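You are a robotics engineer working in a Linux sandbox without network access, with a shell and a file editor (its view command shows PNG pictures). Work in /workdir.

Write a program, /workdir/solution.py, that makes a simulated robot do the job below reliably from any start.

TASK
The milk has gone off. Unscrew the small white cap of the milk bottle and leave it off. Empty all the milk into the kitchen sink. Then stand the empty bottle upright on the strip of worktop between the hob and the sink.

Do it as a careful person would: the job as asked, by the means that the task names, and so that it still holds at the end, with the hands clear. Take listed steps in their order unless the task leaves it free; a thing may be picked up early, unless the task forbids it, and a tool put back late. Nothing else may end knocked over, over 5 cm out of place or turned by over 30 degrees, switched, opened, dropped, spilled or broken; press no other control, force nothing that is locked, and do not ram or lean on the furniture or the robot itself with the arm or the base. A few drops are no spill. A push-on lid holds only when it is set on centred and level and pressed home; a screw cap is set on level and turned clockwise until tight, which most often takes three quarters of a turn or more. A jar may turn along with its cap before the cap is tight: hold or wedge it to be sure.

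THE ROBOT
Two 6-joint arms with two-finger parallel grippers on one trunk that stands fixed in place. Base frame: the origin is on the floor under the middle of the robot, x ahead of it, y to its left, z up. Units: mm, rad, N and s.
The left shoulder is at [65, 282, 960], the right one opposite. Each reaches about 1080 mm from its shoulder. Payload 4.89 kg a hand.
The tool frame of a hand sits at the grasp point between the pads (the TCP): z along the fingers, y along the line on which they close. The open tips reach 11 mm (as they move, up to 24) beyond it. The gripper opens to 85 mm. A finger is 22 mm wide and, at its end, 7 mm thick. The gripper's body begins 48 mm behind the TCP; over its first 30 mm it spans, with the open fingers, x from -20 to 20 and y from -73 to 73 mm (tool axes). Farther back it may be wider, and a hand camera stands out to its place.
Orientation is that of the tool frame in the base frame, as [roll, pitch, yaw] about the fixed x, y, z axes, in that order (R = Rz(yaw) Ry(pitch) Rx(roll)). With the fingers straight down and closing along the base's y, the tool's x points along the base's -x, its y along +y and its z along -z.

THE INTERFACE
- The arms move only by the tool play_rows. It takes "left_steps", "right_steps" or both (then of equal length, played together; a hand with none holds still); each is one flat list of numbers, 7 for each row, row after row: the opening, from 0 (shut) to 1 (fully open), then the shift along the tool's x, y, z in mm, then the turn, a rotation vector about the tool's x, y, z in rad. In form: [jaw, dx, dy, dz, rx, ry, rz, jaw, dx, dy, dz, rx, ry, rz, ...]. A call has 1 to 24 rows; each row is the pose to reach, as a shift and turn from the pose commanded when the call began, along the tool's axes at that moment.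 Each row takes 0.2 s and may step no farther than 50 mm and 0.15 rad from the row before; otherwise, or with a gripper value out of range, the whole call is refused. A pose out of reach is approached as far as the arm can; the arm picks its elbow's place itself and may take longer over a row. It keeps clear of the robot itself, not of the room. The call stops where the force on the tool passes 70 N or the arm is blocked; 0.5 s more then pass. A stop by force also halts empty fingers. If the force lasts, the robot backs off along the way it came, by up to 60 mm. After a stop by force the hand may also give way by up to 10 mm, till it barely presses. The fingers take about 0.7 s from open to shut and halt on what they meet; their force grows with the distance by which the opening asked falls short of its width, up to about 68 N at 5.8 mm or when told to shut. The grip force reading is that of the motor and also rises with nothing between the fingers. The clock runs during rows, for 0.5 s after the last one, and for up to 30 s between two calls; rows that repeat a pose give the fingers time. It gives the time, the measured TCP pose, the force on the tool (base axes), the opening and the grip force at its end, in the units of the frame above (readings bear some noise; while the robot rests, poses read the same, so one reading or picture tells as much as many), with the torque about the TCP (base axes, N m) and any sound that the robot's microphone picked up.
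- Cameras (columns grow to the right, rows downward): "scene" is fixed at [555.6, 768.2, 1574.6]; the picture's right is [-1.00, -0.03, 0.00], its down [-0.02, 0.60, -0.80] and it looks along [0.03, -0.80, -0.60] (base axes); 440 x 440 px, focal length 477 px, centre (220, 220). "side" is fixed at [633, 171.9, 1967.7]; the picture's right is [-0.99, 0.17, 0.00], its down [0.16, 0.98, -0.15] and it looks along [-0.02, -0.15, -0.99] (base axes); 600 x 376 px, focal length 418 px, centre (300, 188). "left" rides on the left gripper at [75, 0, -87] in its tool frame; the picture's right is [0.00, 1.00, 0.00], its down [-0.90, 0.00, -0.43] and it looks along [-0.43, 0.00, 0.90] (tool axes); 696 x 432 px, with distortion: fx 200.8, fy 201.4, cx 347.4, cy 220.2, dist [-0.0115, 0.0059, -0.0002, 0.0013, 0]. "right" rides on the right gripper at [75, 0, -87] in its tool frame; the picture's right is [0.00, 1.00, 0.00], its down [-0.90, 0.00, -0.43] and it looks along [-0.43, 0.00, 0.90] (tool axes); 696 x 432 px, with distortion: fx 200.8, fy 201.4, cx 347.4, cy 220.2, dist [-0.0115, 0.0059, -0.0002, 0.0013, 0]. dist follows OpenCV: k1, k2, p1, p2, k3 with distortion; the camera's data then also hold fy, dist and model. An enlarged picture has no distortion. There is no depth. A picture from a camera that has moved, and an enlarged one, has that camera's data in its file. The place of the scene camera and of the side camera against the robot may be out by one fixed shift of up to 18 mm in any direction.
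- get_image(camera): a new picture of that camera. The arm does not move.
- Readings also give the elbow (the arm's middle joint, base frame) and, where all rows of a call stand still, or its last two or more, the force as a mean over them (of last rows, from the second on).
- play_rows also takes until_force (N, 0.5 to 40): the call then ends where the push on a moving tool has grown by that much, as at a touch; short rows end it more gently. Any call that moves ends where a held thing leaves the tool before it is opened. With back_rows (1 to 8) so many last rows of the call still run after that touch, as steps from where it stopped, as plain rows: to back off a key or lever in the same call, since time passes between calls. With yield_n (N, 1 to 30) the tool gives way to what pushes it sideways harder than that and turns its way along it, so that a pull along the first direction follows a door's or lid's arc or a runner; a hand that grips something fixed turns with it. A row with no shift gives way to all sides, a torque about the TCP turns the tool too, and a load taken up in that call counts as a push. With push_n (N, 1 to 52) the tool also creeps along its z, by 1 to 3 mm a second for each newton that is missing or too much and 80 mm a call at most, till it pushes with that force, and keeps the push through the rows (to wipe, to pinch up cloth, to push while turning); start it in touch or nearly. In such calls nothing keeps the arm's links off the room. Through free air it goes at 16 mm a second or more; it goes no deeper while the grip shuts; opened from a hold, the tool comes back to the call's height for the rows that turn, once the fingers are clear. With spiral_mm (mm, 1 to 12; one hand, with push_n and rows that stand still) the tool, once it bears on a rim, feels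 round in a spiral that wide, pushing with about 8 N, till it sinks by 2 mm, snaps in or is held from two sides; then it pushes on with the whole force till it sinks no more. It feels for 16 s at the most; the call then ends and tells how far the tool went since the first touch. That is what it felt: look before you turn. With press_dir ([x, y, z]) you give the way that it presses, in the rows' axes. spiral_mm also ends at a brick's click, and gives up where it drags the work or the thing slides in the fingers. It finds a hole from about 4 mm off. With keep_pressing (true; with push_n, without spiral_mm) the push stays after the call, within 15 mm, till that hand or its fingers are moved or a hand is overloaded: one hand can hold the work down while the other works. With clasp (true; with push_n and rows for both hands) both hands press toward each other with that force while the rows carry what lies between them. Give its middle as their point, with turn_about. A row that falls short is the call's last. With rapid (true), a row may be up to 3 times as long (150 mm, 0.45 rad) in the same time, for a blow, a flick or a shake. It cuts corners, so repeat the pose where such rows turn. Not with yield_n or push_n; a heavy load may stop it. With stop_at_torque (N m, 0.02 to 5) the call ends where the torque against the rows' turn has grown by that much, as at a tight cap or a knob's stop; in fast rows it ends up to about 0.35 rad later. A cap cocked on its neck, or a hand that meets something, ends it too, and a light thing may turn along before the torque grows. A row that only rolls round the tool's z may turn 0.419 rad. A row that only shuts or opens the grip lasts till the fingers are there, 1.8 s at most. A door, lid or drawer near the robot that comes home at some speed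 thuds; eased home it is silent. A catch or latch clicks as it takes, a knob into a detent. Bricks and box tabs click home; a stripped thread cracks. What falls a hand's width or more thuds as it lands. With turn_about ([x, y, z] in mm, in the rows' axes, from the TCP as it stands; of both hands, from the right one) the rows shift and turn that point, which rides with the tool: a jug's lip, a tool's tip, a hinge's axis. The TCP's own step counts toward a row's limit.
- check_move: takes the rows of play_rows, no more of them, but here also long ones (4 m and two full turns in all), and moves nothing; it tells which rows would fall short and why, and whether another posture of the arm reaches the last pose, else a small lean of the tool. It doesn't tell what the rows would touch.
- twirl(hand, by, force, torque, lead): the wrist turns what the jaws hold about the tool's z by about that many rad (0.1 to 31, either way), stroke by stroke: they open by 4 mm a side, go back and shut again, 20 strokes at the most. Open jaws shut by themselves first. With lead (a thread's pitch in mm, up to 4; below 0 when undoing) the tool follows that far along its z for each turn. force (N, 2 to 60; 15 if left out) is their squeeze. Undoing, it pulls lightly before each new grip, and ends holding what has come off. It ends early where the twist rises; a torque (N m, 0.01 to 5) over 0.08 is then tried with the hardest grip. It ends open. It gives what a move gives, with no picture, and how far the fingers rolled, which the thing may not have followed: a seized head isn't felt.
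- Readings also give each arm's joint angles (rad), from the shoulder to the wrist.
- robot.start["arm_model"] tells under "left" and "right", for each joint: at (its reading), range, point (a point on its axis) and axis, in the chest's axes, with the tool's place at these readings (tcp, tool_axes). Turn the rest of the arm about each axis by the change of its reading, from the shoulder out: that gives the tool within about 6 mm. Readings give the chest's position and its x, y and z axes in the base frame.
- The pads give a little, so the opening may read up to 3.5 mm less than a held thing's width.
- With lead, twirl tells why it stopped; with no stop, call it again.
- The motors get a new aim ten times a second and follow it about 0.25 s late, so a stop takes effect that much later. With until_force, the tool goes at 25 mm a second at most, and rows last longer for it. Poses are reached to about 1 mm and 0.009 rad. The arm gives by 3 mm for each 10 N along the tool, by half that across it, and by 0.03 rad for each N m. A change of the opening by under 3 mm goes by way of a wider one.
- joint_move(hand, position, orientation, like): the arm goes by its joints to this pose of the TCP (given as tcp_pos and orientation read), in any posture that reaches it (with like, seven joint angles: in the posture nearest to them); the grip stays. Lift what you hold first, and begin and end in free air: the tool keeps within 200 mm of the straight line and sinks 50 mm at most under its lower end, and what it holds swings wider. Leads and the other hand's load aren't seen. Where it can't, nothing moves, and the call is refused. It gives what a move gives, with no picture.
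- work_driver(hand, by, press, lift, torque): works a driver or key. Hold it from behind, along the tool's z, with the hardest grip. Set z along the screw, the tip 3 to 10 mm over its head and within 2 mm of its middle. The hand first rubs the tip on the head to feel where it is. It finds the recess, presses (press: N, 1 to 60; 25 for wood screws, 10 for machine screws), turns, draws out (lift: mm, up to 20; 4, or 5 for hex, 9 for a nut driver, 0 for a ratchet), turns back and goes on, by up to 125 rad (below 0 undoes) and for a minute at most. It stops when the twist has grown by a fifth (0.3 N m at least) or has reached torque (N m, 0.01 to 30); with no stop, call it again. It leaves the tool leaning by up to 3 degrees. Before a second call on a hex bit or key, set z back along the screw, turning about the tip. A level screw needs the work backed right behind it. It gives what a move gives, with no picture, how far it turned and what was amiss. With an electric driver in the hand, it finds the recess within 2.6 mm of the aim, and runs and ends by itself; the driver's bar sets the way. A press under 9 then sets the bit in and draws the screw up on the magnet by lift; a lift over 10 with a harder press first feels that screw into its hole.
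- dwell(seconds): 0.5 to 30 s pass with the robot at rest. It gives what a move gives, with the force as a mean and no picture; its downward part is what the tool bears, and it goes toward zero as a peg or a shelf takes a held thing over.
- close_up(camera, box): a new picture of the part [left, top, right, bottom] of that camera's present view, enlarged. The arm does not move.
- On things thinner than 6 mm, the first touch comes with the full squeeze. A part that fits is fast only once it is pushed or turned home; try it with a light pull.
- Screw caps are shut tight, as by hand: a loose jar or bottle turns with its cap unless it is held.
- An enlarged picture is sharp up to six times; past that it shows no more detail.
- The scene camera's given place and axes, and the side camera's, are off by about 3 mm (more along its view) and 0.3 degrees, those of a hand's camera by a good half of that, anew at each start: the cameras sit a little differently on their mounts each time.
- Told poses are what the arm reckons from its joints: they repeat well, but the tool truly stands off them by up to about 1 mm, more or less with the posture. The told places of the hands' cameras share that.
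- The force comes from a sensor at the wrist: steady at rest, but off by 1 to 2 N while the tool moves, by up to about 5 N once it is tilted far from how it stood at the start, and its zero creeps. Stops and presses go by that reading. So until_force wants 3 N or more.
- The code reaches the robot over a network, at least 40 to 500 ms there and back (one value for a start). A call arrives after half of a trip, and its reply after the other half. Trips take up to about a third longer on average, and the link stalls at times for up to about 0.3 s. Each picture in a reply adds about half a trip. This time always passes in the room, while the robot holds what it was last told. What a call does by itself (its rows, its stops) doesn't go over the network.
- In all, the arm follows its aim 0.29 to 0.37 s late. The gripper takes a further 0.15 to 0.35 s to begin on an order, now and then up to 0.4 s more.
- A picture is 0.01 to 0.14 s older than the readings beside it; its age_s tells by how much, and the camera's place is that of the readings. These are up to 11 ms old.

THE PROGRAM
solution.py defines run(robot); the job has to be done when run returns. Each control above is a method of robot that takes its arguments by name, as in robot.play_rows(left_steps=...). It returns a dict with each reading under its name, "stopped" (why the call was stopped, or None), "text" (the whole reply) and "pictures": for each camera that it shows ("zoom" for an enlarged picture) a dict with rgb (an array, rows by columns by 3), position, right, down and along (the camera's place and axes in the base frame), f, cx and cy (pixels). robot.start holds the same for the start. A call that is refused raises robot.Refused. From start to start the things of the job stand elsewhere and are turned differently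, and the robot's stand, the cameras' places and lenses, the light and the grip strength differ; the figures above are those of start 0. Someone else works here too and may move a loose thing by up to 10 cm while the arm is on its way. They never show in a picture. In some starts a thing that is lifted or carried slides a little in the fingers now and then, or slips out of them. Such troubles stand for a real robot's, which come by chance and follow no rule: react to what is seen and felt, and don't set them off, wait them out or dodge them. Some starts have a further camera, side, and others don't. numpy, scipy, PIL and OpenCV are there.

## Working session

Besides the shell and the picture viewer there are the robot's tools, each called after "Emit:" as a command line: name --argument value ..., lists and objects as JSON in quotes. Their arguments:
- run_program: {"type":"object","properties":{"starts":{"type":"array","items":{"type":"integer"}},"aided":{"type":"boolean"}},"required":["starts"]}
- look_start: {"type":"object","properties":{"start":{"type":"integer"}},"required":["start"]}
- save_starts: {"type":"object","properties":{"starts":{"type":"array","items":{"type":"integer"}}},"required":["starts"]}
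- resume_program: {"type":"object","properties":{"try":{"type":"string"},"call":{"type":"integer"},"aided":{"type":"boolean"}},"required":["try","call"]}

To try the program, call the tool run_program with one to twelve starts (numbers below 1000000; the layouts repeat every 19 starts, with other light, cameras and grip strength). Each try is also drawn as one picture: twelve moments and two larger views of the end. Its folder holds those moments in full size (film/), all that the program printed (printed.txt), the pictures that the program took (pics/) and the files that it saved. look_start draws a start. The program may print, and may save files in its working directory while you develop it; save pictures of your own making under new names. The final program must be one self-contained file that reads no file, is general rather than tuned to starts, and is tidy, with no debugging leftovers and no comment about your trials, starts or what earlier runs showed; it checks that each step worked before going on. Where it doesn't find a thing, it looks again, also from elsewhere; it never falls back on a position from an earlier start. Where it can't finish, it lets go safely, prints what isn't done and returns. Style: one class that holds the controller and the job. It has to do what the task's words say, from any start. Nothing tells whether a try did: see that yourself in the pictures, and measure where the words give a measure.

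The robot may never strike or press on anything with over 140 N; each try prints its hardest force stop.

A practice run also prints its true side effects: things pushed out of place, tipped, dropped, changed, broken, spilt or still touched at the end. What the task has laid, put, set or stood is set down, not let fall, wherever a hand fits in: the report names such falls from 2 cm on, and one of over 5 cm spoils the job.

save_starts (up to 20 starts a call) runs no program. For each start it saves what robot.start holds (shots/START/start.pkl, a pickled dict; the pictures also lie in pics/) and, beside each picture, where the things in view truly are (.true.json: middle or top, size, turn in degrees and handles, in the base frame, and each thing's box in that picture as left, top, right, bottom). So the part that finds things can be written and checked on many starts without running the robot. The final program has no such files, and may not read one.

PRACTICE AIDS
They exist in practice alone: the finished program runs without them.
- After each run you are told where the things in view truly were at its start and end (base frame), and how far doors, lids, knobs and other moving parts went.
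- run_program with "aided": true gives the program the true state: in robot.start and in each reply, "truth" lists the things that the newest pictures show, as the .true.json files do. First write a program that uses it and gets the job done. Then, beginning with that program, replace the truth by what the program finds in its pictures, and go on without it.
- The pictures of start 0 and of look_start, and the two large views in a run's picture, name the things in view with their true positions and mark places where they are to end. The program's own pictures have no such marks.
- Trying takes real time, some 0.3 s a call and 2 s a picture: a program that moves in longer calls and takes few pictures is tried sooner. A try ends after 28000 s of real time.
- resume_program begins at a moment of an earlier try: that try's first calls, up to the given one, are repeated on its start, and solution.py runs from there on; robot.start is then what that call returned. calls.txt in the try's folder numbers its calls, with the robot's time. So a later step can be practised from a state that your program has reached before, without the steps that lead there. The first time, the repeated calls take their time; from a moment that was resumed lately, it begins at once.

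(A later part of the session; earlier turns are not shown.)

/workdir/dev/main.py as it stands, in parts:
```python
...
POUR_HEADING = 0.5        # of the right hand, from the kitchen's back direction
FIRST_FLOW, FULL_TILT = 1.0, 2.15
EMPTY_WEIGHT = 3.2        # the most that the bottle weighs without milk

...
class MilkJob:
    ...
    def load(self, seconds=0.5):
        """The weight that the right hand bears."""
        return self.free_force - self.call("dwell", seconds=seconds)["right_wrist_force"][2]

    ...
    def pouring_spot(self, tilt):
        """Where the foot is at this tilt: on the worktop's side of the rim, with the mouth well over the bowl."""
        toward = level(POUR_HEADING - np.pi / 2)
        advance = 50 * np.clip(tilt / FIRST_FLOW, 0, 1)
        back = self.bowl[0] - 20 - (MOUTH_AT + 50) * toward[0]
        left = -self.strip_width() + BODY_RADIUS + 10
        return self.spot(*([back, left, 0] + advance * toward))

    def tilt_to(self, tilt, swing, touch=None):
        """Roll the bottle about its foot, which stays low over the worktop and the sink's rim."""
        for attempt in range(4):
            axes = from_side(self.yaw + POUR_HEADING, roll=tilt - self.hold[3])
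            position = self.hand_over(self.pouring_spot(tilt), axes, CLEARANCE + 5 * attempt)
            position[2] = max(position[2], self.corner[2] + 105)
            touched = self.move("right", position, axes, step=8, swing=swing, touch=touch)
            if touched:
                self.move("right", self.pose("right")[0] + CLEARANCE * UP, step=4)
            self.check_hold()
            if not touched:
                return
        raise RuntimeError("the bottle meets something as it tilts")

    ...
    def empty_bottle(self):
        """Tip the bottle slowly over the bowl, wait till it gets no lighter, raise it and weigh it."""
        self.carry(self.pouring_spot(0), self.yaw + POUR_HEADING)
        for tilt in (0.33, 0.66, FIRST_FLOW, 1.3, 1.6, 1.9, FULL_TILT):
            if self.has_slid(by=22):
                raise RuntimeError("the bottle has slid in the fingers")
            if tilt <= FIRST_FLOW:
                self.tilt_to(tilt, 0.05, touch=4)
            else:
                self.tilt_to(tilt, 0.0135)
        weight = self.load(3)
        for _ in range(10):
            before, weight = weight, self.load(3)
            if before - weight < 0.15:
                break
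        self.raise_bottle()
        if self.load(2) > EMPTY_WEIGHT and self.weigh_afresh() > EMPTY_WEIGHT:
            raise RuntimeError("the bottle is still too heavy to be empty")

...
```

View /workdir/runs/017_start203/film.png

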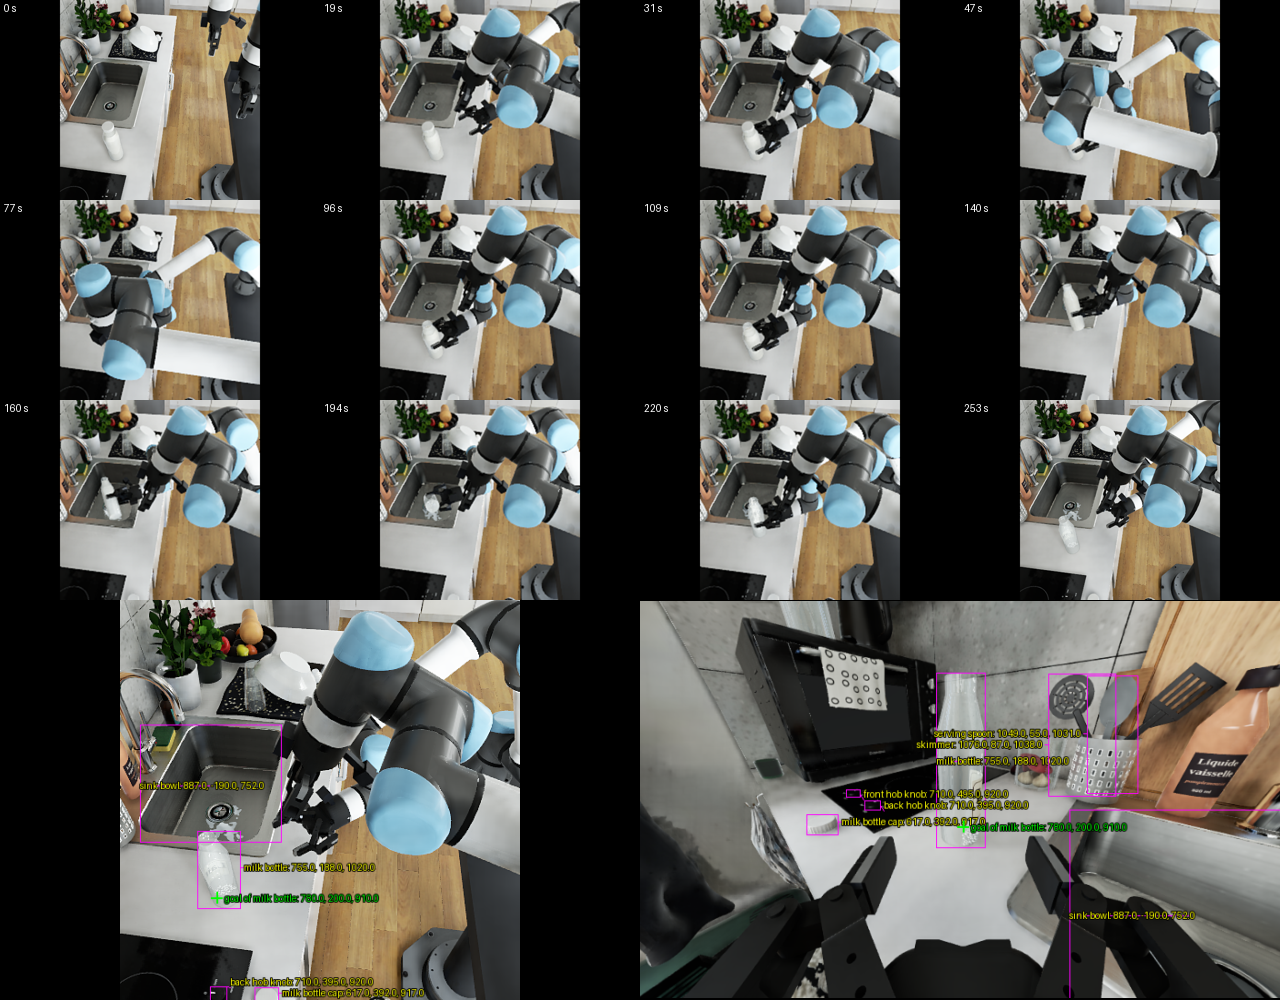

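```bash
cd /workdir && cat > dev/endsheet.py <<'EOF'
import sys,glob
from PIL import Image, ImageDraw
ds=sorted(glob.glob(f'runs/{sys.argv[1]}_start*'),key=lambda d:int(d.split('start')[-1]))
W,H=480,260; cols=3
S=Image.new('RGB',(W*cols,H*((len(ds)+cols-1)//cols)))
for i,d in enumerate(ds):
    R=sorted(glob.glob(d+'/pics/*_right.png'))
    x,y=W*(i%cols),H*(i//cols)
    for k,f in enumerate((R[4],R[-1])):
        S.paste(Image.open(f).crop((298,60,398,290)).resize((113,260),Image.LANCZOS),(x+113*k,y))
    im=Image.open(sorted(glob.glob(d+'/film/*.png'))[-1]); w,h=im.size
    S.paste(im.crop((0,int(h*.2),int(w*.75),h)).resize((244,260),Image.LANCZOS),(x+226,y))
    ImageDraw.Draw(S).text((x+3,y+3),d.split('start')[-1],fill='red')
S.save(sys.argv[2])
EOF
python dev/endsheet.py 017 dev/end017.png
for s in 203 206; do echo $s; cat runs/017_start$s/calls.txt | awk '{printf "%s ", substr($4,1,5)}'; echo; done
```

```text
203
play_ get_i play_ joint get_i get_i play_ get_i play_ get_i play_ get_i play_ get_i play_ get_i play_ get_i dwell play_ get_i check play_ dwell play_ play_ play_ play_ twirl play_ play_ play_ play_ play_ play_ play_ play_ play_ get_i play_ dwell play_ dwell play_ play_ play_ get_i play_ get_i dwell play_ get_i play_ get_i play_ get_i play_ get_i play_ get_i play_ get_i play_ get_i play_ get_i play_ get_i play_ get_i play_ get_i dwell dwell play_ get_i play_ get_i play_ get_i play_ get_i play_ get_i dwell play_ get_i play_ get_i play_ get_i play_ dwell play_ play_ play_ get_i 
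206
play_ get_i play_ joint get_i get_i play_ get_i play_ get_i play_ get_i play_ get_i play_ get_i play_ get_i dwell play_ get_i check play_ dwell play_ play_ play_ play_ twirl play_ play_ play_ play_ play_ play_ play_ play_ play_ get_i play_ dwell play_ dwell play_ play_ play_ get_i dwell play_ get_i play_ get_i play_ dwell play_ dwell play_ play_ play_ get_i dwell play_ get_i play_ get_i play_ get_i play_ get_i play_ get_i play_ get_i play_ get_i play_ get_i play_ get_i play_ get_i dwell dwell dwell play_ get_i play_ get_i play_ get_i play_ get_i play_ get_i dwell play_ get_i play_ get_i play_ get_i play_ play_ dwell play_ play_ play_ get_i 
```

View /workdir/dev/end017.png

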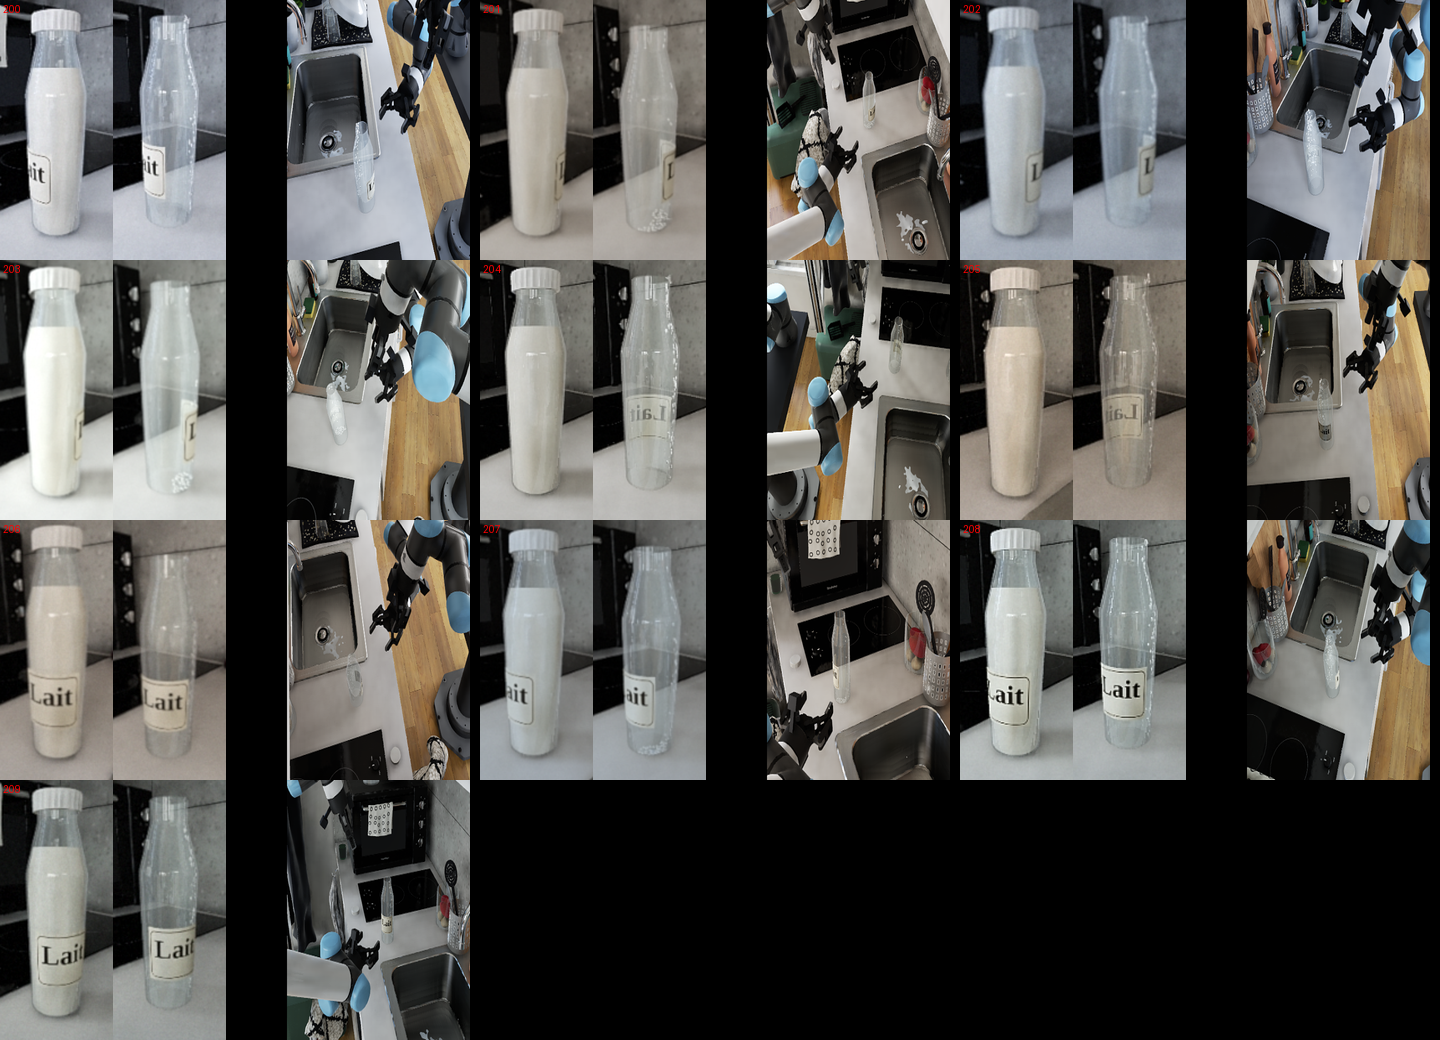

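```bash
cd /workdir && python - <<'EOF'
from PIL import Image
import glob
S=Image.new('RGB',(1400,900))
d='runs/017_start203/pics/'
for i,n in enumerate(['091','094','099','101']):
    S.paste(Image.open(d+n+'_right.png').crop((200,0,500,400)).resize((338,450),Image.LANCZOS),(345*i,0))
for i,s in enumerate([201,203,207,204]):
    f=sorted(glob.glob(f'runs/017_start{s}/pics/*_right.png'))[-1]
    S.paste(Image.open(f).crop((300,160,396,288)).resize((338,450),Image.LANCZOS),(345*i,450))
S.save('dev/resid.png')
EOF
sed -n 68,80p runs/017_start203/calls.txt; python - <<'EOF'
import pickle
s=pickle.load(open('/workdir/shots/0/start.pkl','rb'))
print(s['arm_model']['right']['range'])
import glob
for f in sorted(glob.glob('/workdir/runs/016_start65/p0*.pkl'))[14:26]:
    p,T,S=pickle.load(open(f,'rb')); print(f[-8:],S['right_joint angles'],S['right_tcp_pos'],T['milk bottle']['tilt'],T['milk bottle']['foot_top_z'])
EOF
```

```text
68 169.0 s get_image
69 176.7 s play_rows
70 177.0 s get_image
71 184.1 s play_rows
72 184.4 s get_image
73 190.5 s dwell
74 194.3 s dwell
75 197.5 s play_rows
76 197.8 s get_image
77 202.8 s play_rows
78 203.2 s get_image
79 208.3 s play_rows
80 208.8 s get_image
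[[-2.96706, 2.96706], [-1.65806, 1.95477], [0.0, 0.0], [0.03491, 2.86234], [-1.15192, 4.76475], [-2.96706, 2.96706], [-3.05433, 3.05433]]
p055.pkl [0.354, 0.792, 0.0, 1.131, 0.353, -1.428, 1.0] [855.5, 53.8, 1023.5] 57 [935.0, 1126.0]
p057.pkl [0.335, 0.789, 0.0, 1.147, 0.361, -1.407, 1.297] [859.2, 41.4, 1018.8] 74 [952.0, 1093.0]
p059.pkl [0.328, 0.785, 0.0, 1.152, 0.365, -1.4, 1.604] [860.2, 37.2, 1019.2] 92 [973.0, 1067.0]
p061.pkl [0.337, 0.796, 0.0, 1.138, 0.367, -1.405, 1.904] [860.9, 44.4, 1019.3] 109 [940.0, 1093.0]
p063.pkl [0.354, 0.796, 0.0, 1.14, 0.365, -1.424, 2.145] [854.1, 54.6, 1017.8] 123 [917.0, 1109.0]
p067.pkl [0.326, 0.787, 0.0, 1.154, 0.374, -1.395, 1.496] [860.8, 37.6, 1018.2] 86 [969.0, 1071.0]
p069.pkl [0.351, 0.784, 0.0, 1.145, 0.354, -1.422, 1.002] [852.4, 51.3, 1023.6] 58 [935.0, 1125.0]
p071.pkl [0.412, 0.777, 0.0, 1.112, 0.323, -1.482, 0.658] [833.8, 87.1, 1041.7] 38 [937.0, 1164.0]
p073.pkl [0.476, 0.796, 0.0, 1.058, 0.281, -1.55, 0.326] [815.0, 127.0, 1047.0] 19 [940.0, 1176.0]
p075.pkl [0.55, 0.817, 0.0, 1.028, 0.272, -1.621, -0.01] [788.4, 169.3, 1044.4] 1 [945.0, 1166.0]
p078.pkl [0.548, 0.817, 0.0, 1.031, 0.279, -1.618, 0.002] [789.3, 168.1, 1043.2] 1 [944.0, 1165.0]
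p081.pkl [0.539, 0.979, 0.0, 0.73, 0.14, -1.389, 0.0] [809.0, 235.6, 1043.5] 0 [944.0, 1165.0]
```

View /workdir/dev/resid.png

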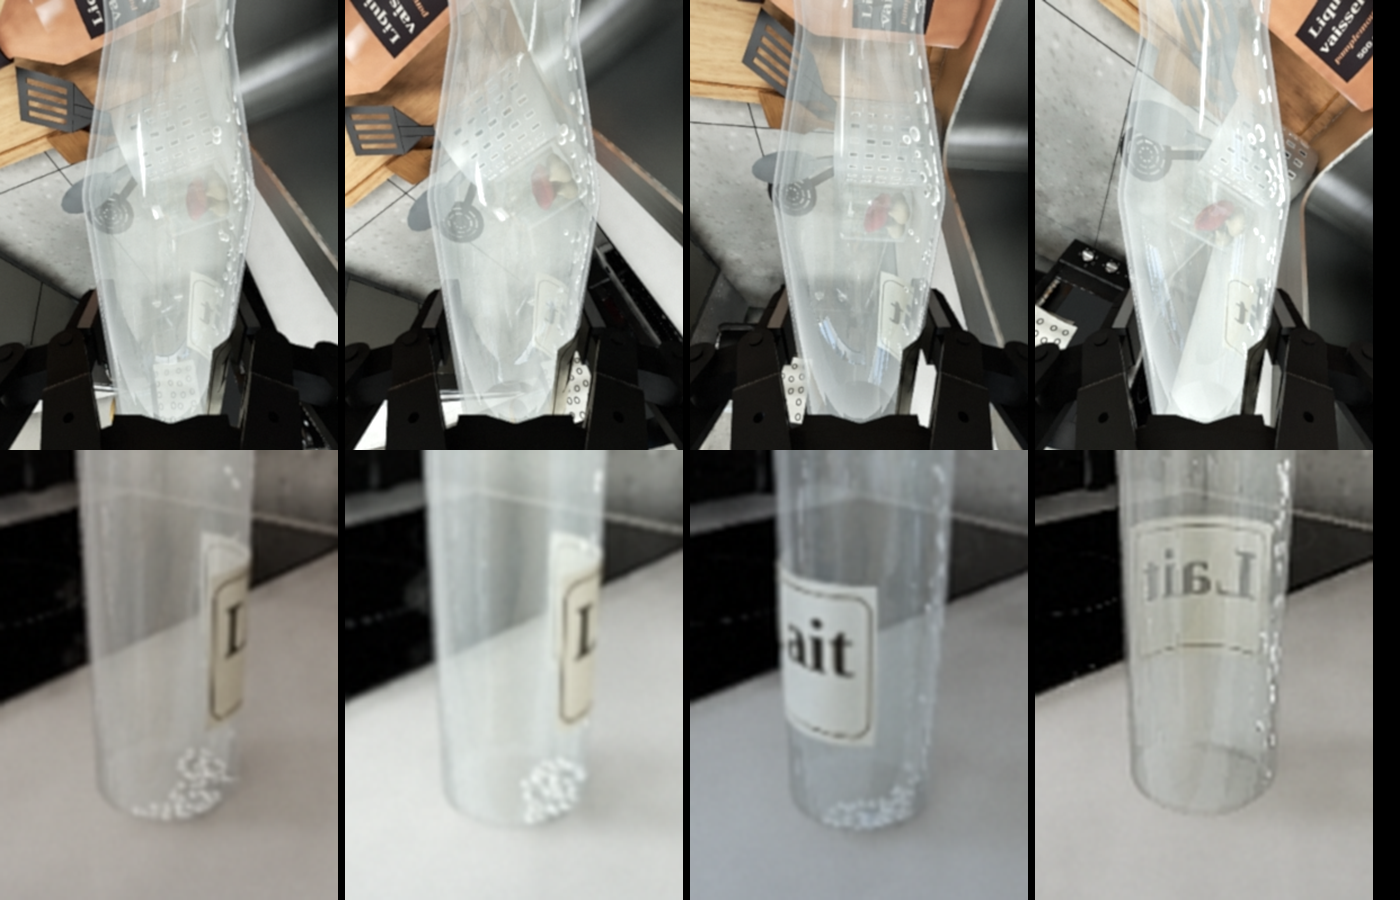

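```bash
cd /workdir && cmp solution.py dev/main.py && cp solution.py dev/final_017.py && cat > solution.py <<'EOF'
def run(robot):
    robot.get_image(camera='right')
    robot.dwell(seconds=25)
    robot.get_image(camera='right')
    rows=[]
    for i in range(1,21): rows+=[0,0,0,0,0,0,0.025*i]
    r=robot.play_rows(right_steps=rows,until_force=5); print(r['stopped'],r['right_joint angles'])
    robot.dwell(seconds=5)
    robot.get_image(camera='right')
    robot.dwell(seconds=25)
    robot.get_image(camera='right')
EOF
```

```text
(no output)
```

Emit:
resume_program --try "017_start203" --call 74 --aided true

```text
start 203: the program ran to its end; ended at 259 s after 8 calls; force stops 0; side effects: milk bottle tipped; milk bottle is still touched; picture: runs/018_start203/film.png
truly, at the start (base frame, mm): milk bottle middle [730.0, 216.0, 1020.0], turned 51.0 degrees; sink bowl middle [887.0, -190.0, 752.0], turned -90.0 degrees; worktop by the hob top [780.0, 200.0, 910.0], turned -90.0 degrees
truly, at the end (base frame, mm): milk bottle middle [806.0, -5.0, 1005.0], turned 27.0 degrees; sink bowl middle [887.0, -190.0, 752.0], turned -90.0 degrees; worktop by the hob top [780.0, 200.0, 910.0], turned -90.0 degrees; serving spoon middle [1049.0, 55.0, 1031.0], turned -90.0 degrees; utensil holder middle [1088.0, 55.0, 980.0], turned -90.0 degrees; skimmer middle [1076.0, 87.0, 1038.0], turned -69.0 degrees; slotted turner middle [1105.0, 25.0, 1038.0], turned -72.0 degrees; washing-up liquid middle [1100.0, -95.0, 1030.0], turned -72.0 degrees; garlic bulb middle [1067.0, 166.0, 934.0], turned -90.0 degrees; kitchen tap spout middle [1043.0, -190.0, 1163.0], turned to 0.0 degrees (shut 0.0, open 60.0); wooden spatula middle [1132.0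, 55.0, 1048.0], turned -103.0 degrees; garlic jar middle [1085.0, 190.0, 972.0], turned -90.0 degrees; garlic bulb middle [1067.0, 208.0, 934.0], turned -89.0 degrees; onion net middle [1090.0, 198.0, 967.0]; garlic bulb middle [1109.0, 184.0, 934.0], turned -90.0 degrees; chopping board middle [1170.0, -85.0, 1113.0], turned -90.0 degrees
truly, parts that move: back hob knob turns from 240 (shut) to 0 (open) degrees: 240 at the start, 240 to 240 on the way, 240 at the end; program dial turns from 0 (shut) to 315 (open) degrees: 0 at the start, 0 to 0 on the way, 0 at the end; front hob knob turns from 240 (shut) to 0 (open) degrees: 240 at the start, 240 to 240 on the way, 240 at the end; oven door turns from 0 (shut) to 88 (open) degrees: -0 at the start, -0 to -0 on the way, -0 at the end; soap drawer slides from 0 (shut) to 170 (open) mm: 0 at the start, 0 to 0 on the way, 0 at the end; kitchen tap spout turns from 0 (shut) to 60 (open) degrees: 0 at the start, 0 to 0 on the way, 0 at the end; kitchen tap lever turns from 0 (shut) to 40 (open) degrees: 0 at the start, 0 to 0 on the way, 0 at the end
None [0.298, 0.63, 0.0, 1.44, 0.499, -1.368, 2.649]
```

```bash
cd /workdir && cp dev/final_017.py solution.py && python - <<'EOF'
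from PIL import Image
import glob
F=sorted(glob.glob('runs/018_start203/pics/*_right.png'))[-4:]
print(F)
S=Image.new('RGB',(1400,700))
for i,f in enumerate(F):
    S.paste(Image.open(f).crop((250,0,450,400)).resize((350,700),Image.LANCZOS),(350*i,0))
S.save('dev/resid2.png')
EOF
```

```text
['runs/018_start203/pics/099_right.png', 'runs/018_start203/pics/102_right.png', 'runs/018_start203/pics/105_right.png', 'runs/018_start203/pics/109_right.png']
```

View /workdir/dev/resid2.png

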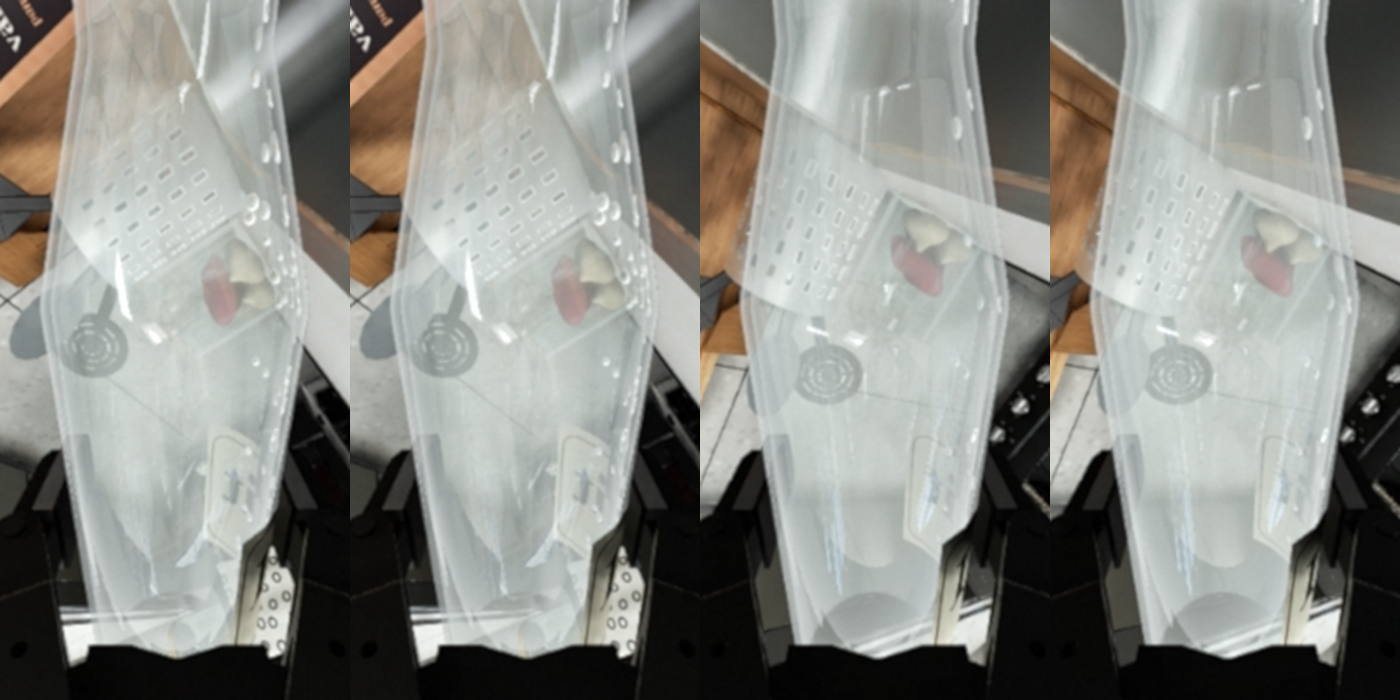

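```bash
cd /workdir/dev && python - <<'EOF'
s=open('main.py').read()
def rep(old,new,n=1):
    global s
    assert s.count(old)==n,(old,s.count(old))
    s=s.replace(old,new)
rep('''FIRST_FLOW, FULL_TILT = 1.0, 2.15
''','''FIRST_FLOW, LAST_FLOW, LAST_DROPS = 1.0, 1.95, 2.65    # tilts of the bottle
''')
rep('''        """Where the foot is at this tilt: on the worktop's side of the rim, with the mouth well over the bowl."""
''','''        """Where the foot is at this tilt: near the sink's rim, with the mouth well over the bowl."""
''')
rep('''        advance = 50 * np.clip(tilt / FIRST_FLOW, 0, 1)
''','''        advance = np.interp(tilt, [0, FIRST_FLOW, LAST_FLOW, LAST_DROPS], [0, 50, 50, 130])
''')
rep('''        """Roll the bottle about its foot, which stays low over the worktop and the sink's rim."""
''','''        """Roll the bottle about its foot, as low as the hand and its camera clear the sink's rim."""
        lowest = self.corner[2] + np.interp(tilt, [LAST_FLOW, LAST_DROPS], [105, 130])
''')
rep('''max(position[2], self.corner[2] + 105)''','''max(position[2], lowest)''')
rep('''        for tilt in (0.33, 0.66, FIRST_FLOW, 1.3, 1.6, 1.9, FULL_TILT):
''','''        for tilt in (0.33, 0.66, FIRST_FLOW, 1.3, 1.6, LAST_FLOW, LAST_DROPS):
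''')
rep('''                self.tilt_to(tilt, 0.0135)
''','''                self.tilt_to(tilt, 0.0135 if tilt <= LAST_FLOW else 0.03)
''')
open('main.py','w').write(s)
EOF
grep -n FULL_TILT main.py; awk 'length>120{print FILENAME": "FNR": "length}' main.py; python -c "import main" && cp main.py ../solution.py; sed -n '/def pouring_spot/,/def stand_bottle/p' main.py
```

```text
    def pouring_spot(self, tilt):
        """Where the foot is at this tilt: near the sink's rim, with the mouth well over the bowl."""
        toward = level(POUR_HEADING - np.pi / 2)
        advance = np.interp(tilt, [0, FIRST_FLOW, LAST_FLOW, LAST_DROPS], [0, 50, 50, 130])
        back = self.bowl[0] - 20 - (MOUTH_AT + 50) * toward[0]
        left = -self.strip_width() + BODY_RADIUS + 10
        return self.spot(*([back, left, 0] + advance * toward))

    def tilt_to(self, tilt, swing, touch=None):
        """Roll the bottle about its foot, as low as the hand and its camera clear the sink's rim."""
        lowest = self.corner[2] + np.interp(tilt, [LAST_FLOW, LAST_DROPS], [105, 130])
        for attempt in range(4):
            axes = from_side(self.yaw + POUR_HEADING, roll=tilt - self.hold[3])
            position = self.hand_over(self.pouring_spot(tilt), axes, CLEARANCE + 5 * attempt)
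            position[2] = max(position[2], lowest)
            touched = self.move("right", position, axes, step=8, swing=swing, touch=touch)
            if touched:
                self.move("right", self.pose("right")[0] + CLEARANCE * UP, step=4)
            self.check_hold()
            if not touched:
                return
        raise RuntimeError("the bottle meets something as it tilts")

    def tilt(self):
        axes = self.pose("right")[1]
        return np.arctan2(-axes[2, 1], axes[2, 0]) + self.hold[3]

    def raise_bottle(self):
        for tilt in (1.5, FIRST_FLOW, 0.66, 0.33, 0.0):
            if tilt < self.tilt() - 0.05:
                self.tilt_to(tilt, 0.06, touch=3.5 if tilt < FIRST_FLOW else None)

    def empty_bottle(self):
        """Tip the bottle slowly over the bowl, wait till it gets no lighter, raise it and weigh it."""
        self.carry(self.pouring_spot(0), self.yaw + POUR_HEADING)
        for tilt in (0.33, 0.66, FIRST_FLOW, 1.3, 1.6, LAST_FLOW, LAST_DROPS):
            if self.has_slid(by=22):
                raise RuntimeError("the bottle has slid in the fingers")
            if tilt <= FIRST_FLOW:
                self.tilt_to(tilt, 0.05, touch=4)
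            else:
                self.tilt_to(tilt, 0.0135 if tilt <= LAST_FLOW else 0.03)
        weight = self.load(3)
        for _ in range(10):
            before, weight = weight, self.load(3)
            if before - weight < 0.15:
                break
        self.raise_bottle()
        if self.load(2) > EMPTY_WEIGHT and self.weigh_afresh() > EMPTY_WEIGHT:
            raise RuntimeError("the bottle is still too heavy to be empty")

    def stand_bottle(self):
```

Emit:
run_program --starts '[210,211,212,213,214,215,216,217,218]'

```text
start 210: the program ran to its end; ended at 219 s after 84 calls; force stops 0; side effects: none; picture: runs/019_start210/film.png
truly, at the start (base frame, mm): milk bottle middle [730.0, 266.0, 1020.0], turned 59.0 degrees; sink bowl middle [886.0, -140.0, 752.0], turned -90.0 degrees; worktop by the hob top [780.0, 250.0, 910.0], turned -90.0 degrees; milk bottle cap middle [730.0, 266.0, 1126.0], turned 59.0 degrees; kitchen window handle middle [275.0, 678.0, 1280.0], turned to 90.0 degrees (shut 0.0, open 90.0)
truly, at the end (base frame, mm): milk bottle middle [760.0, 241.0, 1020.0], turned 59.0 degrees; sink bowl middle [886.0, -140.0, 752.0], turned -90.0 degrees; worktop by the hob top [780.0, 250.0, 910.0], turned -90.0 degrees; milk bottle cap middle [622.0, 444.0, 917.0], turned -77.0 degrees; back hob knob middle [710.0, 445.0, 920.0], turned to 240.0 degrees (shut 240.0, open 0.0); fan slider middle [930.0, 302.0, 1488.0], slid to 0.0 (shut 0.0, open 36.0); serving spoon middle [1049.0, 105.0, 1031.0], turned -90.0 degrees; program dial middle [594.0, 467.0, 762.0], turned to 0.0 degrees (shut 0.0, open 315.0); front hob knob middle [710.0, 545.0, 920.0], turned to 240.0 degrees (shut 240.0,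 open 0.0); skimmer middle [1076.0, 136.0, 1038.0], turned -70.0 degrees; garlic bulb middle [1067.0, 215.0, 934.0], turned -90.0 degrees
truly, parts that move: kitchen window handle turns from 0 (shut) to 90 (open) degrees: 90 at the start, 90 to 90 on the way, 90 at the end; fan slider slides from 0 (shut) to 36 (open) mm: 0 at the start, 0 to 0 on the way, 0 at the end; back hob knob turns from 240 (shut) to 0 (open) degrees: 240 at the start, 240 to 240 on the way, 240 at the end; program dial turns from 0 (shut) to 315 (open) degrees: 0 at the start, 0 to 0 on the way, 0 at the end; washer start button slides from 0 (shut) to 2 (open) mm: -0 at the start, -0 to -0 on the way, -0 at the end; washer power button slides from 0 (shut) to 2 (open) mm: -0 at the start, -0 to -0 on the way, -0 at the end; front hob knob turns from 240 (shut) to 0 (open) degrees: 240 at the start, 240 to 240 on the way, 240 at the end; oven door turns from 0 (shut) to 88 (open) degrees: -0 at the start, -0 to -0 on the way, -0 at the end
Done.

start 211: the program ran to its end; ended at 216 s after 84 calls; force stops 0; side effects: none; picture: runs/019_start211/film.png
truly, at the start (base frame, mm): milk bottle middle [702.0, 255.0, 1020.0], turned -63.0 degrees; sink bowl middle [886.0, -140.0, 752.0], turned -90.0 degrees; worktop by the hob top [780.0, 250.0, 910.0], turned -90.0 degrees; milk bottle cap middle [702.0, 255.0, 1126.0], turned -63.0 degrees
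truly, at the end (base frame, mm): milk bottle middle [758.0, 241.0, 1020.0], turned -64.0 degrees; sink bowl middle [886.0, -140.0, 752.0], turned -90.0 degrees; worktop by the hob top [780.0, 250.0, 910.0], turned -90.0 degrees; milk bottle cap middle [623.0, 445.0, 917.0], turned 158.0 degrees; back hob knob middle [710.0, 445.0, 920.0], turned to 240.0 degrees (shut 240.0, open 0.0); fan slider middle [930.0, 302.0, 1488.0], slid to 0.0 (shut 0.0, open 36.0); serving spoon middle [1049.0, 105.0, 1031.0], turned -90.0 degrees; front hob knob middle [710.0, 545.0, 920.0], turned to 240.0 degrees (shut 240.0, open 0.0); skimmer middle [1076.0, 136.0, 1038.0], turned -70.0 degrees
truly, parts that move: fan slider slides from 0 (shut) to 36 (open) mm: 0 at the start, 0 to 0 on the way, 0 at the end; back hob knob turns from 240 (shut) to 0 (open) degrees: 240 at the start, 240 to 240 on the way, 240 at the end; washer start button slides from 0 (shut) to 2 (open) mm: -0 at the start, -0 to -0 on the way, -0 at the end; washer power button slides from 0 (shut) to 2 (open) mm: -0 at the start, -0 to -0 on the way, -0 at the end; front hob knob turns from 240 (shut) to 0 (open) degrees: 240 at the start, 240 to 240 on the way, 240 at the end; oven door turns from 0 (shut) to 88 (open) degrees: -0 at the start, -0 to -0 on the way, -0 at the end; kitchen tap spout turns from 0 (shut) to 60 (open) degrees: 0 at the start, 0 to 0 on the way, 0 at the end; kitchen tap lever turns from 0 (shut) to 40 (open) degrees: 0 at the start, 0 to 0 on the way, 0 at the end
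Done.

start 212: the program ran to its end; ended at 238 s after 97 calls; force stops 0; side effects: none; picture: runs/019_start212/film.png
truly, at the start (base frame, mm): milk bottle middle [707.0, 259.0, 1020.0], turned -19.0 degrees; sink bowl middle [886.0, -190.0, 752.0], turned -90.0 degrees; worktop by the hob top [780.0, 200.0, 910.0], turned -90.0 degrees; milk bottle cap middle [707.0, 259.0, 1126.0], turned -19.0 degrees
truly, at the end (base frame, mm): milk bottle middle [755.0, 188.0, 1020.0], turned -28.0 degrees; sink bowl middle [886.0, -190.0, 752.0], turned -90.0 degrees; worktop by the hob top [780.0, 200.0, 910.0], turned -90.0 degrees; milk bottle cap middle [620.0, 393.0, 917.0], turned -155.0 degrees; back hob knob middle [710.0, 395.0, 920.0], turned to 240.0 degrees (shut 240.0, open 0.0); serving spoon middle [1049.0, 55.0, 1031.0], turned -90.0 degrees; program dial middle [594.0, 417.0, 762.0], turned to 0.0 degrees (shut 0.0, open 315.0); front hob knob middle [710.0, 495.0, 920.0], turned to 240.0 degrees (shut 240.0, open 0.0); skimmer middle [1076.0, 86.0, 1038.0], turned -70.0 degrees
truly, parts that move: back hob knob turns from 240 (shut) to 0 (open) degrees: 240 at the start, 240 to 240 on the way, 240 at the end; fan slider slides from 0 (shut) to 36 (open) mm: 0 at the start, 0 to 0 on the way, 0 at the end; program dial turns from 0 (shut) to 315 (open) degrees: 0 at the start, 0 to 0 on the way, 0 at the end; front hob knob turns from 240 (shut) to 0 (open) degrees: 240 at the start, 240 to 240 on the way, 240 at the end; washer power button slides from 0 (shut) to 2 (open) mm: -0 at the start, -0 to -0 on the way, -0 at the end; oven door turns from 0 (shut) to 88 (open) degrees: -0 at the start, -0 to -0 on the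 way, -0 at the end; kitchen tap spout turns from 0 (shut) to 60 (open) degrees: 0 at the start, 0 to 0 on the way, 0 at the end; kitchen tap lever turns from 0 (shut) to 40 (open) degrees: 0 at the start, 0 to 0 on the way, 0 at the end
Done.

start 213: the program ran to its end; ended at 210 s after 82 calls; force stops 0; side effects: none; picture: runs/019_start213/film.png
truly, at the start (base frame, mm): milk bottle middle [732.0, 216.0, 1020.0], turned 92.0 degrees; sink bowl middle [887.0, -140.0, 752.0], turned -90.0 degrees; worktop by the hob top [780.0, 250.0, 910.0], turned -90.0 degrees; milk bottle cap middle [732.0, 216.0, 1126.0], turned 92.0 degrees
truly, at the end (base frame, mm): milk bottle middle [755.0, 237.0, 1020.0], turned 91.0 degrees; sink bowl middle [887.0, -140.0, 752.0], turned -90.0 degrees; worktop by the hob top [780.0, 250.0, 910.0], turned -90.0 degrees; milk bottle cap middle [620.0, 439.0, 917.0], turned -48.0 degrees; back hob knob middle [710.0, 445.0, 920.0], turned to 240.0 degrees (shut 240.0, open 0.0); serving spoon middle [1049.0, 105.0, 1031.0], turned -90.0 degrees; front hob knob middle [710.0, 545.0, 920.0], turned to 240.0 degrees (shut 240.0, open 0.0); skimmer middle [1076.0, 137.0, 1038.0], turned -69.0 degrees
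truly, parts that move: back hob knob turns from 240 (shut) to 0 (open) degrees: 240 at the start, 240 to 240 on the way, 240 at the end; fan slider slides from 0 (shut) to 36 (open) mm: 0 at the start, 0 to 0 on the way, 0 at the end; washer start button slides from 0 (shut) to 2 (open) mm: -0 at the start, -0 to -0 on the way, -0 at the end; program dial turns from 0 (shut) to 315 (open) degrees: 0 at the start, 0 to 0 on the way, 0 at the end; front hob knob turns from 240 (shut) to 0 (open) degrees: 240 at the start, 240 to 240 on the way, 240 at the end; oven door turns from 0 (shut) to 88 (open) degrees: -0 at the start, -0 to -0 on the way, -0 at the end; kitchen tap spout turns from 0 (shut) to 60 (open) degrees: 0 at the start, 0 to 0 on the way, 0 at the end; kitchen tap lever turns from 0 (shut) to 40 (open) degrees: 0 at the start, 0 to 0 on the way, 0 at the end
Done.

start 214: the program ran to its end; ended at 229 s after 84 calls; force stops 0; side effects: none; picture: runs/019_start214/film.png
truly, at the start (base frame, mm): milk bottle middle [711.0, 256.0, 1020.0], turned 161.0 degrees; sink bowl middle [886.0, -140.0, 752.0], turned -90.0 degrees; worktop by the hob top [780.0, 250.0, 910.0], turned -90.0 degrees; milk bottle cap middle [711.0, 256.0, 1126.0], turned 161.0 degrees
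truly, at the end (base frame, mm): milk bottle middle [761.0, 238.0, 1020.0], turned 162.0 degrees; sink bowl middle [886.0, -140.0, 752.0], turned -90.0 degrees; worktop by the hob top [780.0, 250.0, 910.0], turned -90.0 degrees; milk bottle cap middle [623.0, 441.0, 917.0], turned 25.0 degrees; back hob knob middle [710.0, 445.0, 920.0], turned to 240.0 degrees (shut 240.0, open 0.0); serving spoon middle [1049.0, 105.0, 1031.0], turned -90.0 degrees; program dial middle [594.0, 467.0, 762.0], turned to 0.0 degrees (shut 0.0, open 315.0); front hob knob middle [710.0, 545.0, 920.0], turned to 240.0 degrees (shut 240.0, open 0.0); skimmer middle [1076.0, 136.0, 1038.0], turned -70.0 degrees; garlic bulb middle [1067.0, 215.0, 934.0], turned -90.0 degrees
truly, parts that move: back hob knob turns from 240 (shut) to 0 (open) degrees: 240 at the start, 240 to 240 on the way, 240 at the end; fan slider slides from 0 (shut) to 36 (open) mm: 0 at the start, 0 to 0 on the way, 0 at the end; program dial turns from 0 (shut) to 315 (open) degrees: 0 at the start, 0 to 0 on the way, 0 at the end; washer start button slides from 0 (shut) to 2 (open) mm: -0 at the start, -0 to -0 on the way, -0 at the end; washer power button slides from 0 (shut) to 2 (open) mm: -0 at the start, -0 to -0 on the way, -0 at the end; front hob knob turns from 240 (shut) to 0 (open) degrees: 240 at the start, 240 to 240 on the way, 240 at the end; oven door turns from 0 (shut) to 88 (open) degrees: -0 at the start, -0 to -0 on the way, -0 at the end; kitchen tap spout turns from 0 (shut) to 60 (open) degrees: 0 at the start, 0 to 0 on the way, 0 at the end
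Done.

start 215: the program ran to its end; ended at 210 s after 81 calls; force stops 0; side effects: none; picture: runs/019_start215/film.png
truly, at the start (base frame, mm): milk bottle middle [684.0, 200.0, 1020.0], turned -118.0 degrees; sink bowl middle [836.0, -140.0, 752.0], turned -90.0 degrees; worktop by the hob top [730.0, 250.0, 910.0], turned -90.0 degrees; milk bottle cap middle [684.0, 200.0, 1126.0], turned -118.0 degrees; back hob knob middle [660.0, 445.0, 920.0], turned to 240.0 degrees (shut 240.0, open 0.0)
truly, at the end (base frame, mm): milk bottle middle [706.0, 236.0, 1020.0], turned -118.0 degrees; sink bowl middle [836.0, -140.0, 752.0], turned -90.0 degrees; worktop by the hob top [730.0, 250.0, 910.0], turned -90.0 degrees; milk bottle cap middle [573.0, 441.0, 917.0], turned 98.0 degrees; back hob knob middle [660.0, 445.0, 920.0], turned to 240.0 degrees (shut 240.0, open 0.0); serving spoon middle [999.0, 105.0, 1031.0], turned -90.0 degrees; skimmer middle [1026.0, 136.0, 1038.0], turned -70.0 degrees; front hob knob middle [660.0, 545.0, 920.0], turned to 240.0 degrees (shut 240.0, open 0.0)
truly, parts that move: back hob knob turns from 240 (shut) to 0 (open) degrees: 240 at the start, 240 to 240 on the way, 240 at the end; fan slider slides from 0 (shut) to 36 (open) mm: 0 at the start, 0 to 0 on the way, 0 at the end; front hob knob turns from 240 (shut) to 0 (open) degrees: 240 at the start, 240 to 240 on the way, 240 at the end; oven door turns from 0 (shut) to 88 (open) degrees: -0 at the start, -0 to -0 on the way, -0 at the end; kitchen tap spout turns from 0 (shut) to 60 (open) degrees: 0 at the start, 0 to 0 on the way, 0 at the end; kitchen tap lever turns from 0 (shut) to 40 (open) degrees: 0 at the start, 0 to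 0 on the way, 0 at the end
Done.

start 216: the program ran to its end; ended at 239 s after 98 calls; force stops 0; side effects: none; picture: runs/019_start216/film.png
truly, at the start (base frame, mm): milk bottle middle [724.0, 265.0, 1020.0], turned 30.0 degrees; sink bowl middle [886.0, -190.0, 752.0], turned -90.0 degrees; worktop by the hob top [780.0, 200.0, 910.0], turned -90.0 degrees; milk bottle cap middle [724.0, 265.0, 1126.0], turned 30.0 degrees; back hob knob middle [710.0, 395.0, 920.0], turned to 240.0 degrees (shut 240.0, open 0.0); front hob knob middle [710.0, 495.0, 920.0], turned to 240.0 degrees (shut 240.0, open 0.0)
truly, at the end (base frame, mm): milk bottle middle [756.0, 189.0, 1020.0], turned 41.0 degrees; sink bowl middle [886.0, -190.0, 752.0], turned -90.0 degrees; worktop by the hob top [780.0, 200.0, 910.0], turned -90.0 degrees; milk bottle cap middle [627.0, 393.0, 917.0], turned -102.0 degrees; back hob knob middle [710.0, 395.0, 920.0], turned to 240.0 degrees (shut 240.0, open 0.0); serving spoon middle [1049.0, 55.0, 1031.0], turned -90.0 degrees; program dial middle [594.0, 417.0, 762.0], turned to 0.0 degrees (shut 0.0, open 315.0); front hob knob middle [710.0, 495.0, 920.0], turned to 240.0 degrees (shut 240.0, open 0.0)
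truly, parts that move: back hob knob turns from 240 (shut) to 0 (open) degrees: 240 at the start, 240 to 240 on the way, 240 at the end; front hob knob turns from 240 (shut) to 0 (open) degrees: 240 at the start, 240 to 240 on the way, 240 at the end; fan slider slides from 0 (shut) to 36 (open) mm: 0 at the start, 0 to 0 on the way, 0 at the end; program dial turns from 0 (shut) to 315 (open) degrees: 0 at the start, 0 to 0 on the way, 0 at the end; washer power button slides from 0 (shut) to 2 (open) mm: -0 at the start, -0 to -0 on the way, -0 at the end; oven door turns from 0 (shut) to 88 (open) degrees: -0 at the start, -0 to -0 on the way, -0 at the end; kitchen tap spout turns from 0 (shut) to 60 (open) degrees: 0 at the start, 0 to 0 on the way, 0 at the end; kitchen tap lever turns from 0 (shut) to 40 (open) degrees: 0 at the start, 0 to 0 on the way, 0 at the end
Done.

start 217: the program ran to its end; ended at 239 s after 82 calls; force stops 0; side effects: none; picture: runs/019_start217/film.png
truly, at the start (base frame, mm): milk bottle middle [756.0, 223.0, 1020.0], turned 74.0 degrees; sink bowl middle [936.0, -140.0, 752.0], turned -90.0 degrees; worktop by the hob top [830.0, 250.0, 910.0], turned -90.0 degrees; milk bottle cap middle [756.0, 223.0, 1126.0], turned 74.0 degrees
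truly, at the end (base frame, mm): milk bottle middle [801.0, 235.0, 1020.0], turned 74.0 degrees; sink bowl middle [936.0, -140.0, 752.0], turned -90.0 degrees; worktop by the hob top [830.0, 250.0, 910.0], turned -90.0 degrees; milk bottle cap middle [667.0, 442.0, 917.0], turned -63.0 degrees; back hob knob middle [760.0, 445.0, 920.0], turned to 240.0 degrees (shut 240.0, open 0.0); serving spoon middle [1099.0, 105.0, 1031.0], turned -90.0 degrees; program dial middle [644.0, 467.0, 762.0], turned to 0.0 degrees (shut 0.0, open 315.0); front hob knob middle [760.0, 545.0, 920.0], turned to 240.0 degrees (shut 240.0, open 0.0); skimmer middle [1126.0, 136.0, 1038.0], turned -70.0 degrees
truly, parts that move: back hob knob turns from 240 (shut) to 0 (open) degrees: 240 at the start, 240 to 240 on the way, 240 at the end; fan slider slides from 0 (shut) to 36 (open) mm: 0 at the start, 0 to 0 on the way, 0 at the end; washer start button slides from 0 (shut) to 2 (open) mm: -0 at the start, -0 to -0 on the way, -0 at the end; washer power button slides from 0 (shut) to 2 (open) mm: -0 at the start, -0 to -0 on the way, -0 at the end; program dial turns from 0 (shut) to 315 (open) degrees: 0 at the start, 0 to 0 on the way, 0 at the end; front hob knob turns from 240 (shut) to 0 (open) degrees: 240 at the start, 240 to 240 on the way, 240 at the end; oven door turns from 0 (shut) to 88 (open) degrees: -0 at the start, -0 to -0 on the way, -0 at the end; kitchen tap spout turns from 0 (shut) to 60 (open) degrees: 0 at the start, 0 to 0 on the way, 0 at the end
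Done.

start 218: the program ran to its end; ended at 217 s after 80 calls; force stops 0; side effects: none; picture: runs/019_start218/film.png
truly, at the start (base frame, mm): milk bottle middle [711.0, 244.0, 1020.0], turned -73.0 degrees; sink bowl middle [887.0, -90.0, 752.0], turned -90.0 degrees; worktop by the hob top [780.0, 300.0, 910.0], turned -90.0 degrees; milk bottle cap middle [711.0, 244.0, 1126.0], turned -73.0 degrees
truly, at the end (base frame, mm): milk bottle middle [752.0, 286.0, 1020.0], turned -72.0 degrees; sink bowl middle [887.0, -90.0, 752.0], turned -90.0 degrees; worktop by the hob top [780.0, 300.0, 910.0], turned -90.0 degrees; milk bottle cap middle [617.0, 492.0, 917.0], turned 149.0 degrees; back hob knob middle [710.0, 495.0, 920.0], turned to 240.0 degrees (shut 240.0, open 0.0); serving spoon middle [1049.0, 155.0, 1031.0], turned -90.0 degrees; program dial middle [594.0, 517.0, 762.0], turned to 0.0 degrees (shut 0.0, open 315.0); front hob knob middle [710.0, 595.0, 920.0], turned to 240.0 degrees (shut 240.0, open 0.0); skimmer middle [1076.0, 187.0, 1038.0], turned -69.0 degrees; garlic bulb middle [1067.0, 266.0, 934.0], turned -90.0 degrees
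truly, parts that move: back hob knob turns from 240 (shut) to 0 (open) degrees: 240 at the start, 240 to 240 on the way, 240 at the end; fan slider slides from 0 (shut) to 36 (open) mm: 0 at the start, 0 to 0 on the way, 0 at the end; washer start button slides from 0 (shut) to 2 (open) mm: -0 at the start, -0 to -0 on the way, -0 at the end; program dial turns from 0 (shut) to 315 (open) degrees: 0 at the start, 0 to 0 on the way, 0 at the end; front hob knob turns from 240 (shut) to 0 (open) degrees: 240 at the start, 240 to 240 on the way, 240 at the end; oven door turns from 0 (shut) to 88 (open) degrees: -0 at the start, -0 to -0 on the way, -0 at the end; kitchen tap spout turns from 0 (shut) to 60 (open) degrees: 0 at the start, 0 to 0 on the way, 0 at the end; kitchen tap lever turns from 0 (shut) to 40 (open) degrees: 0 at the start, 0 to 0 on the way, 0 at the end
Done.
```

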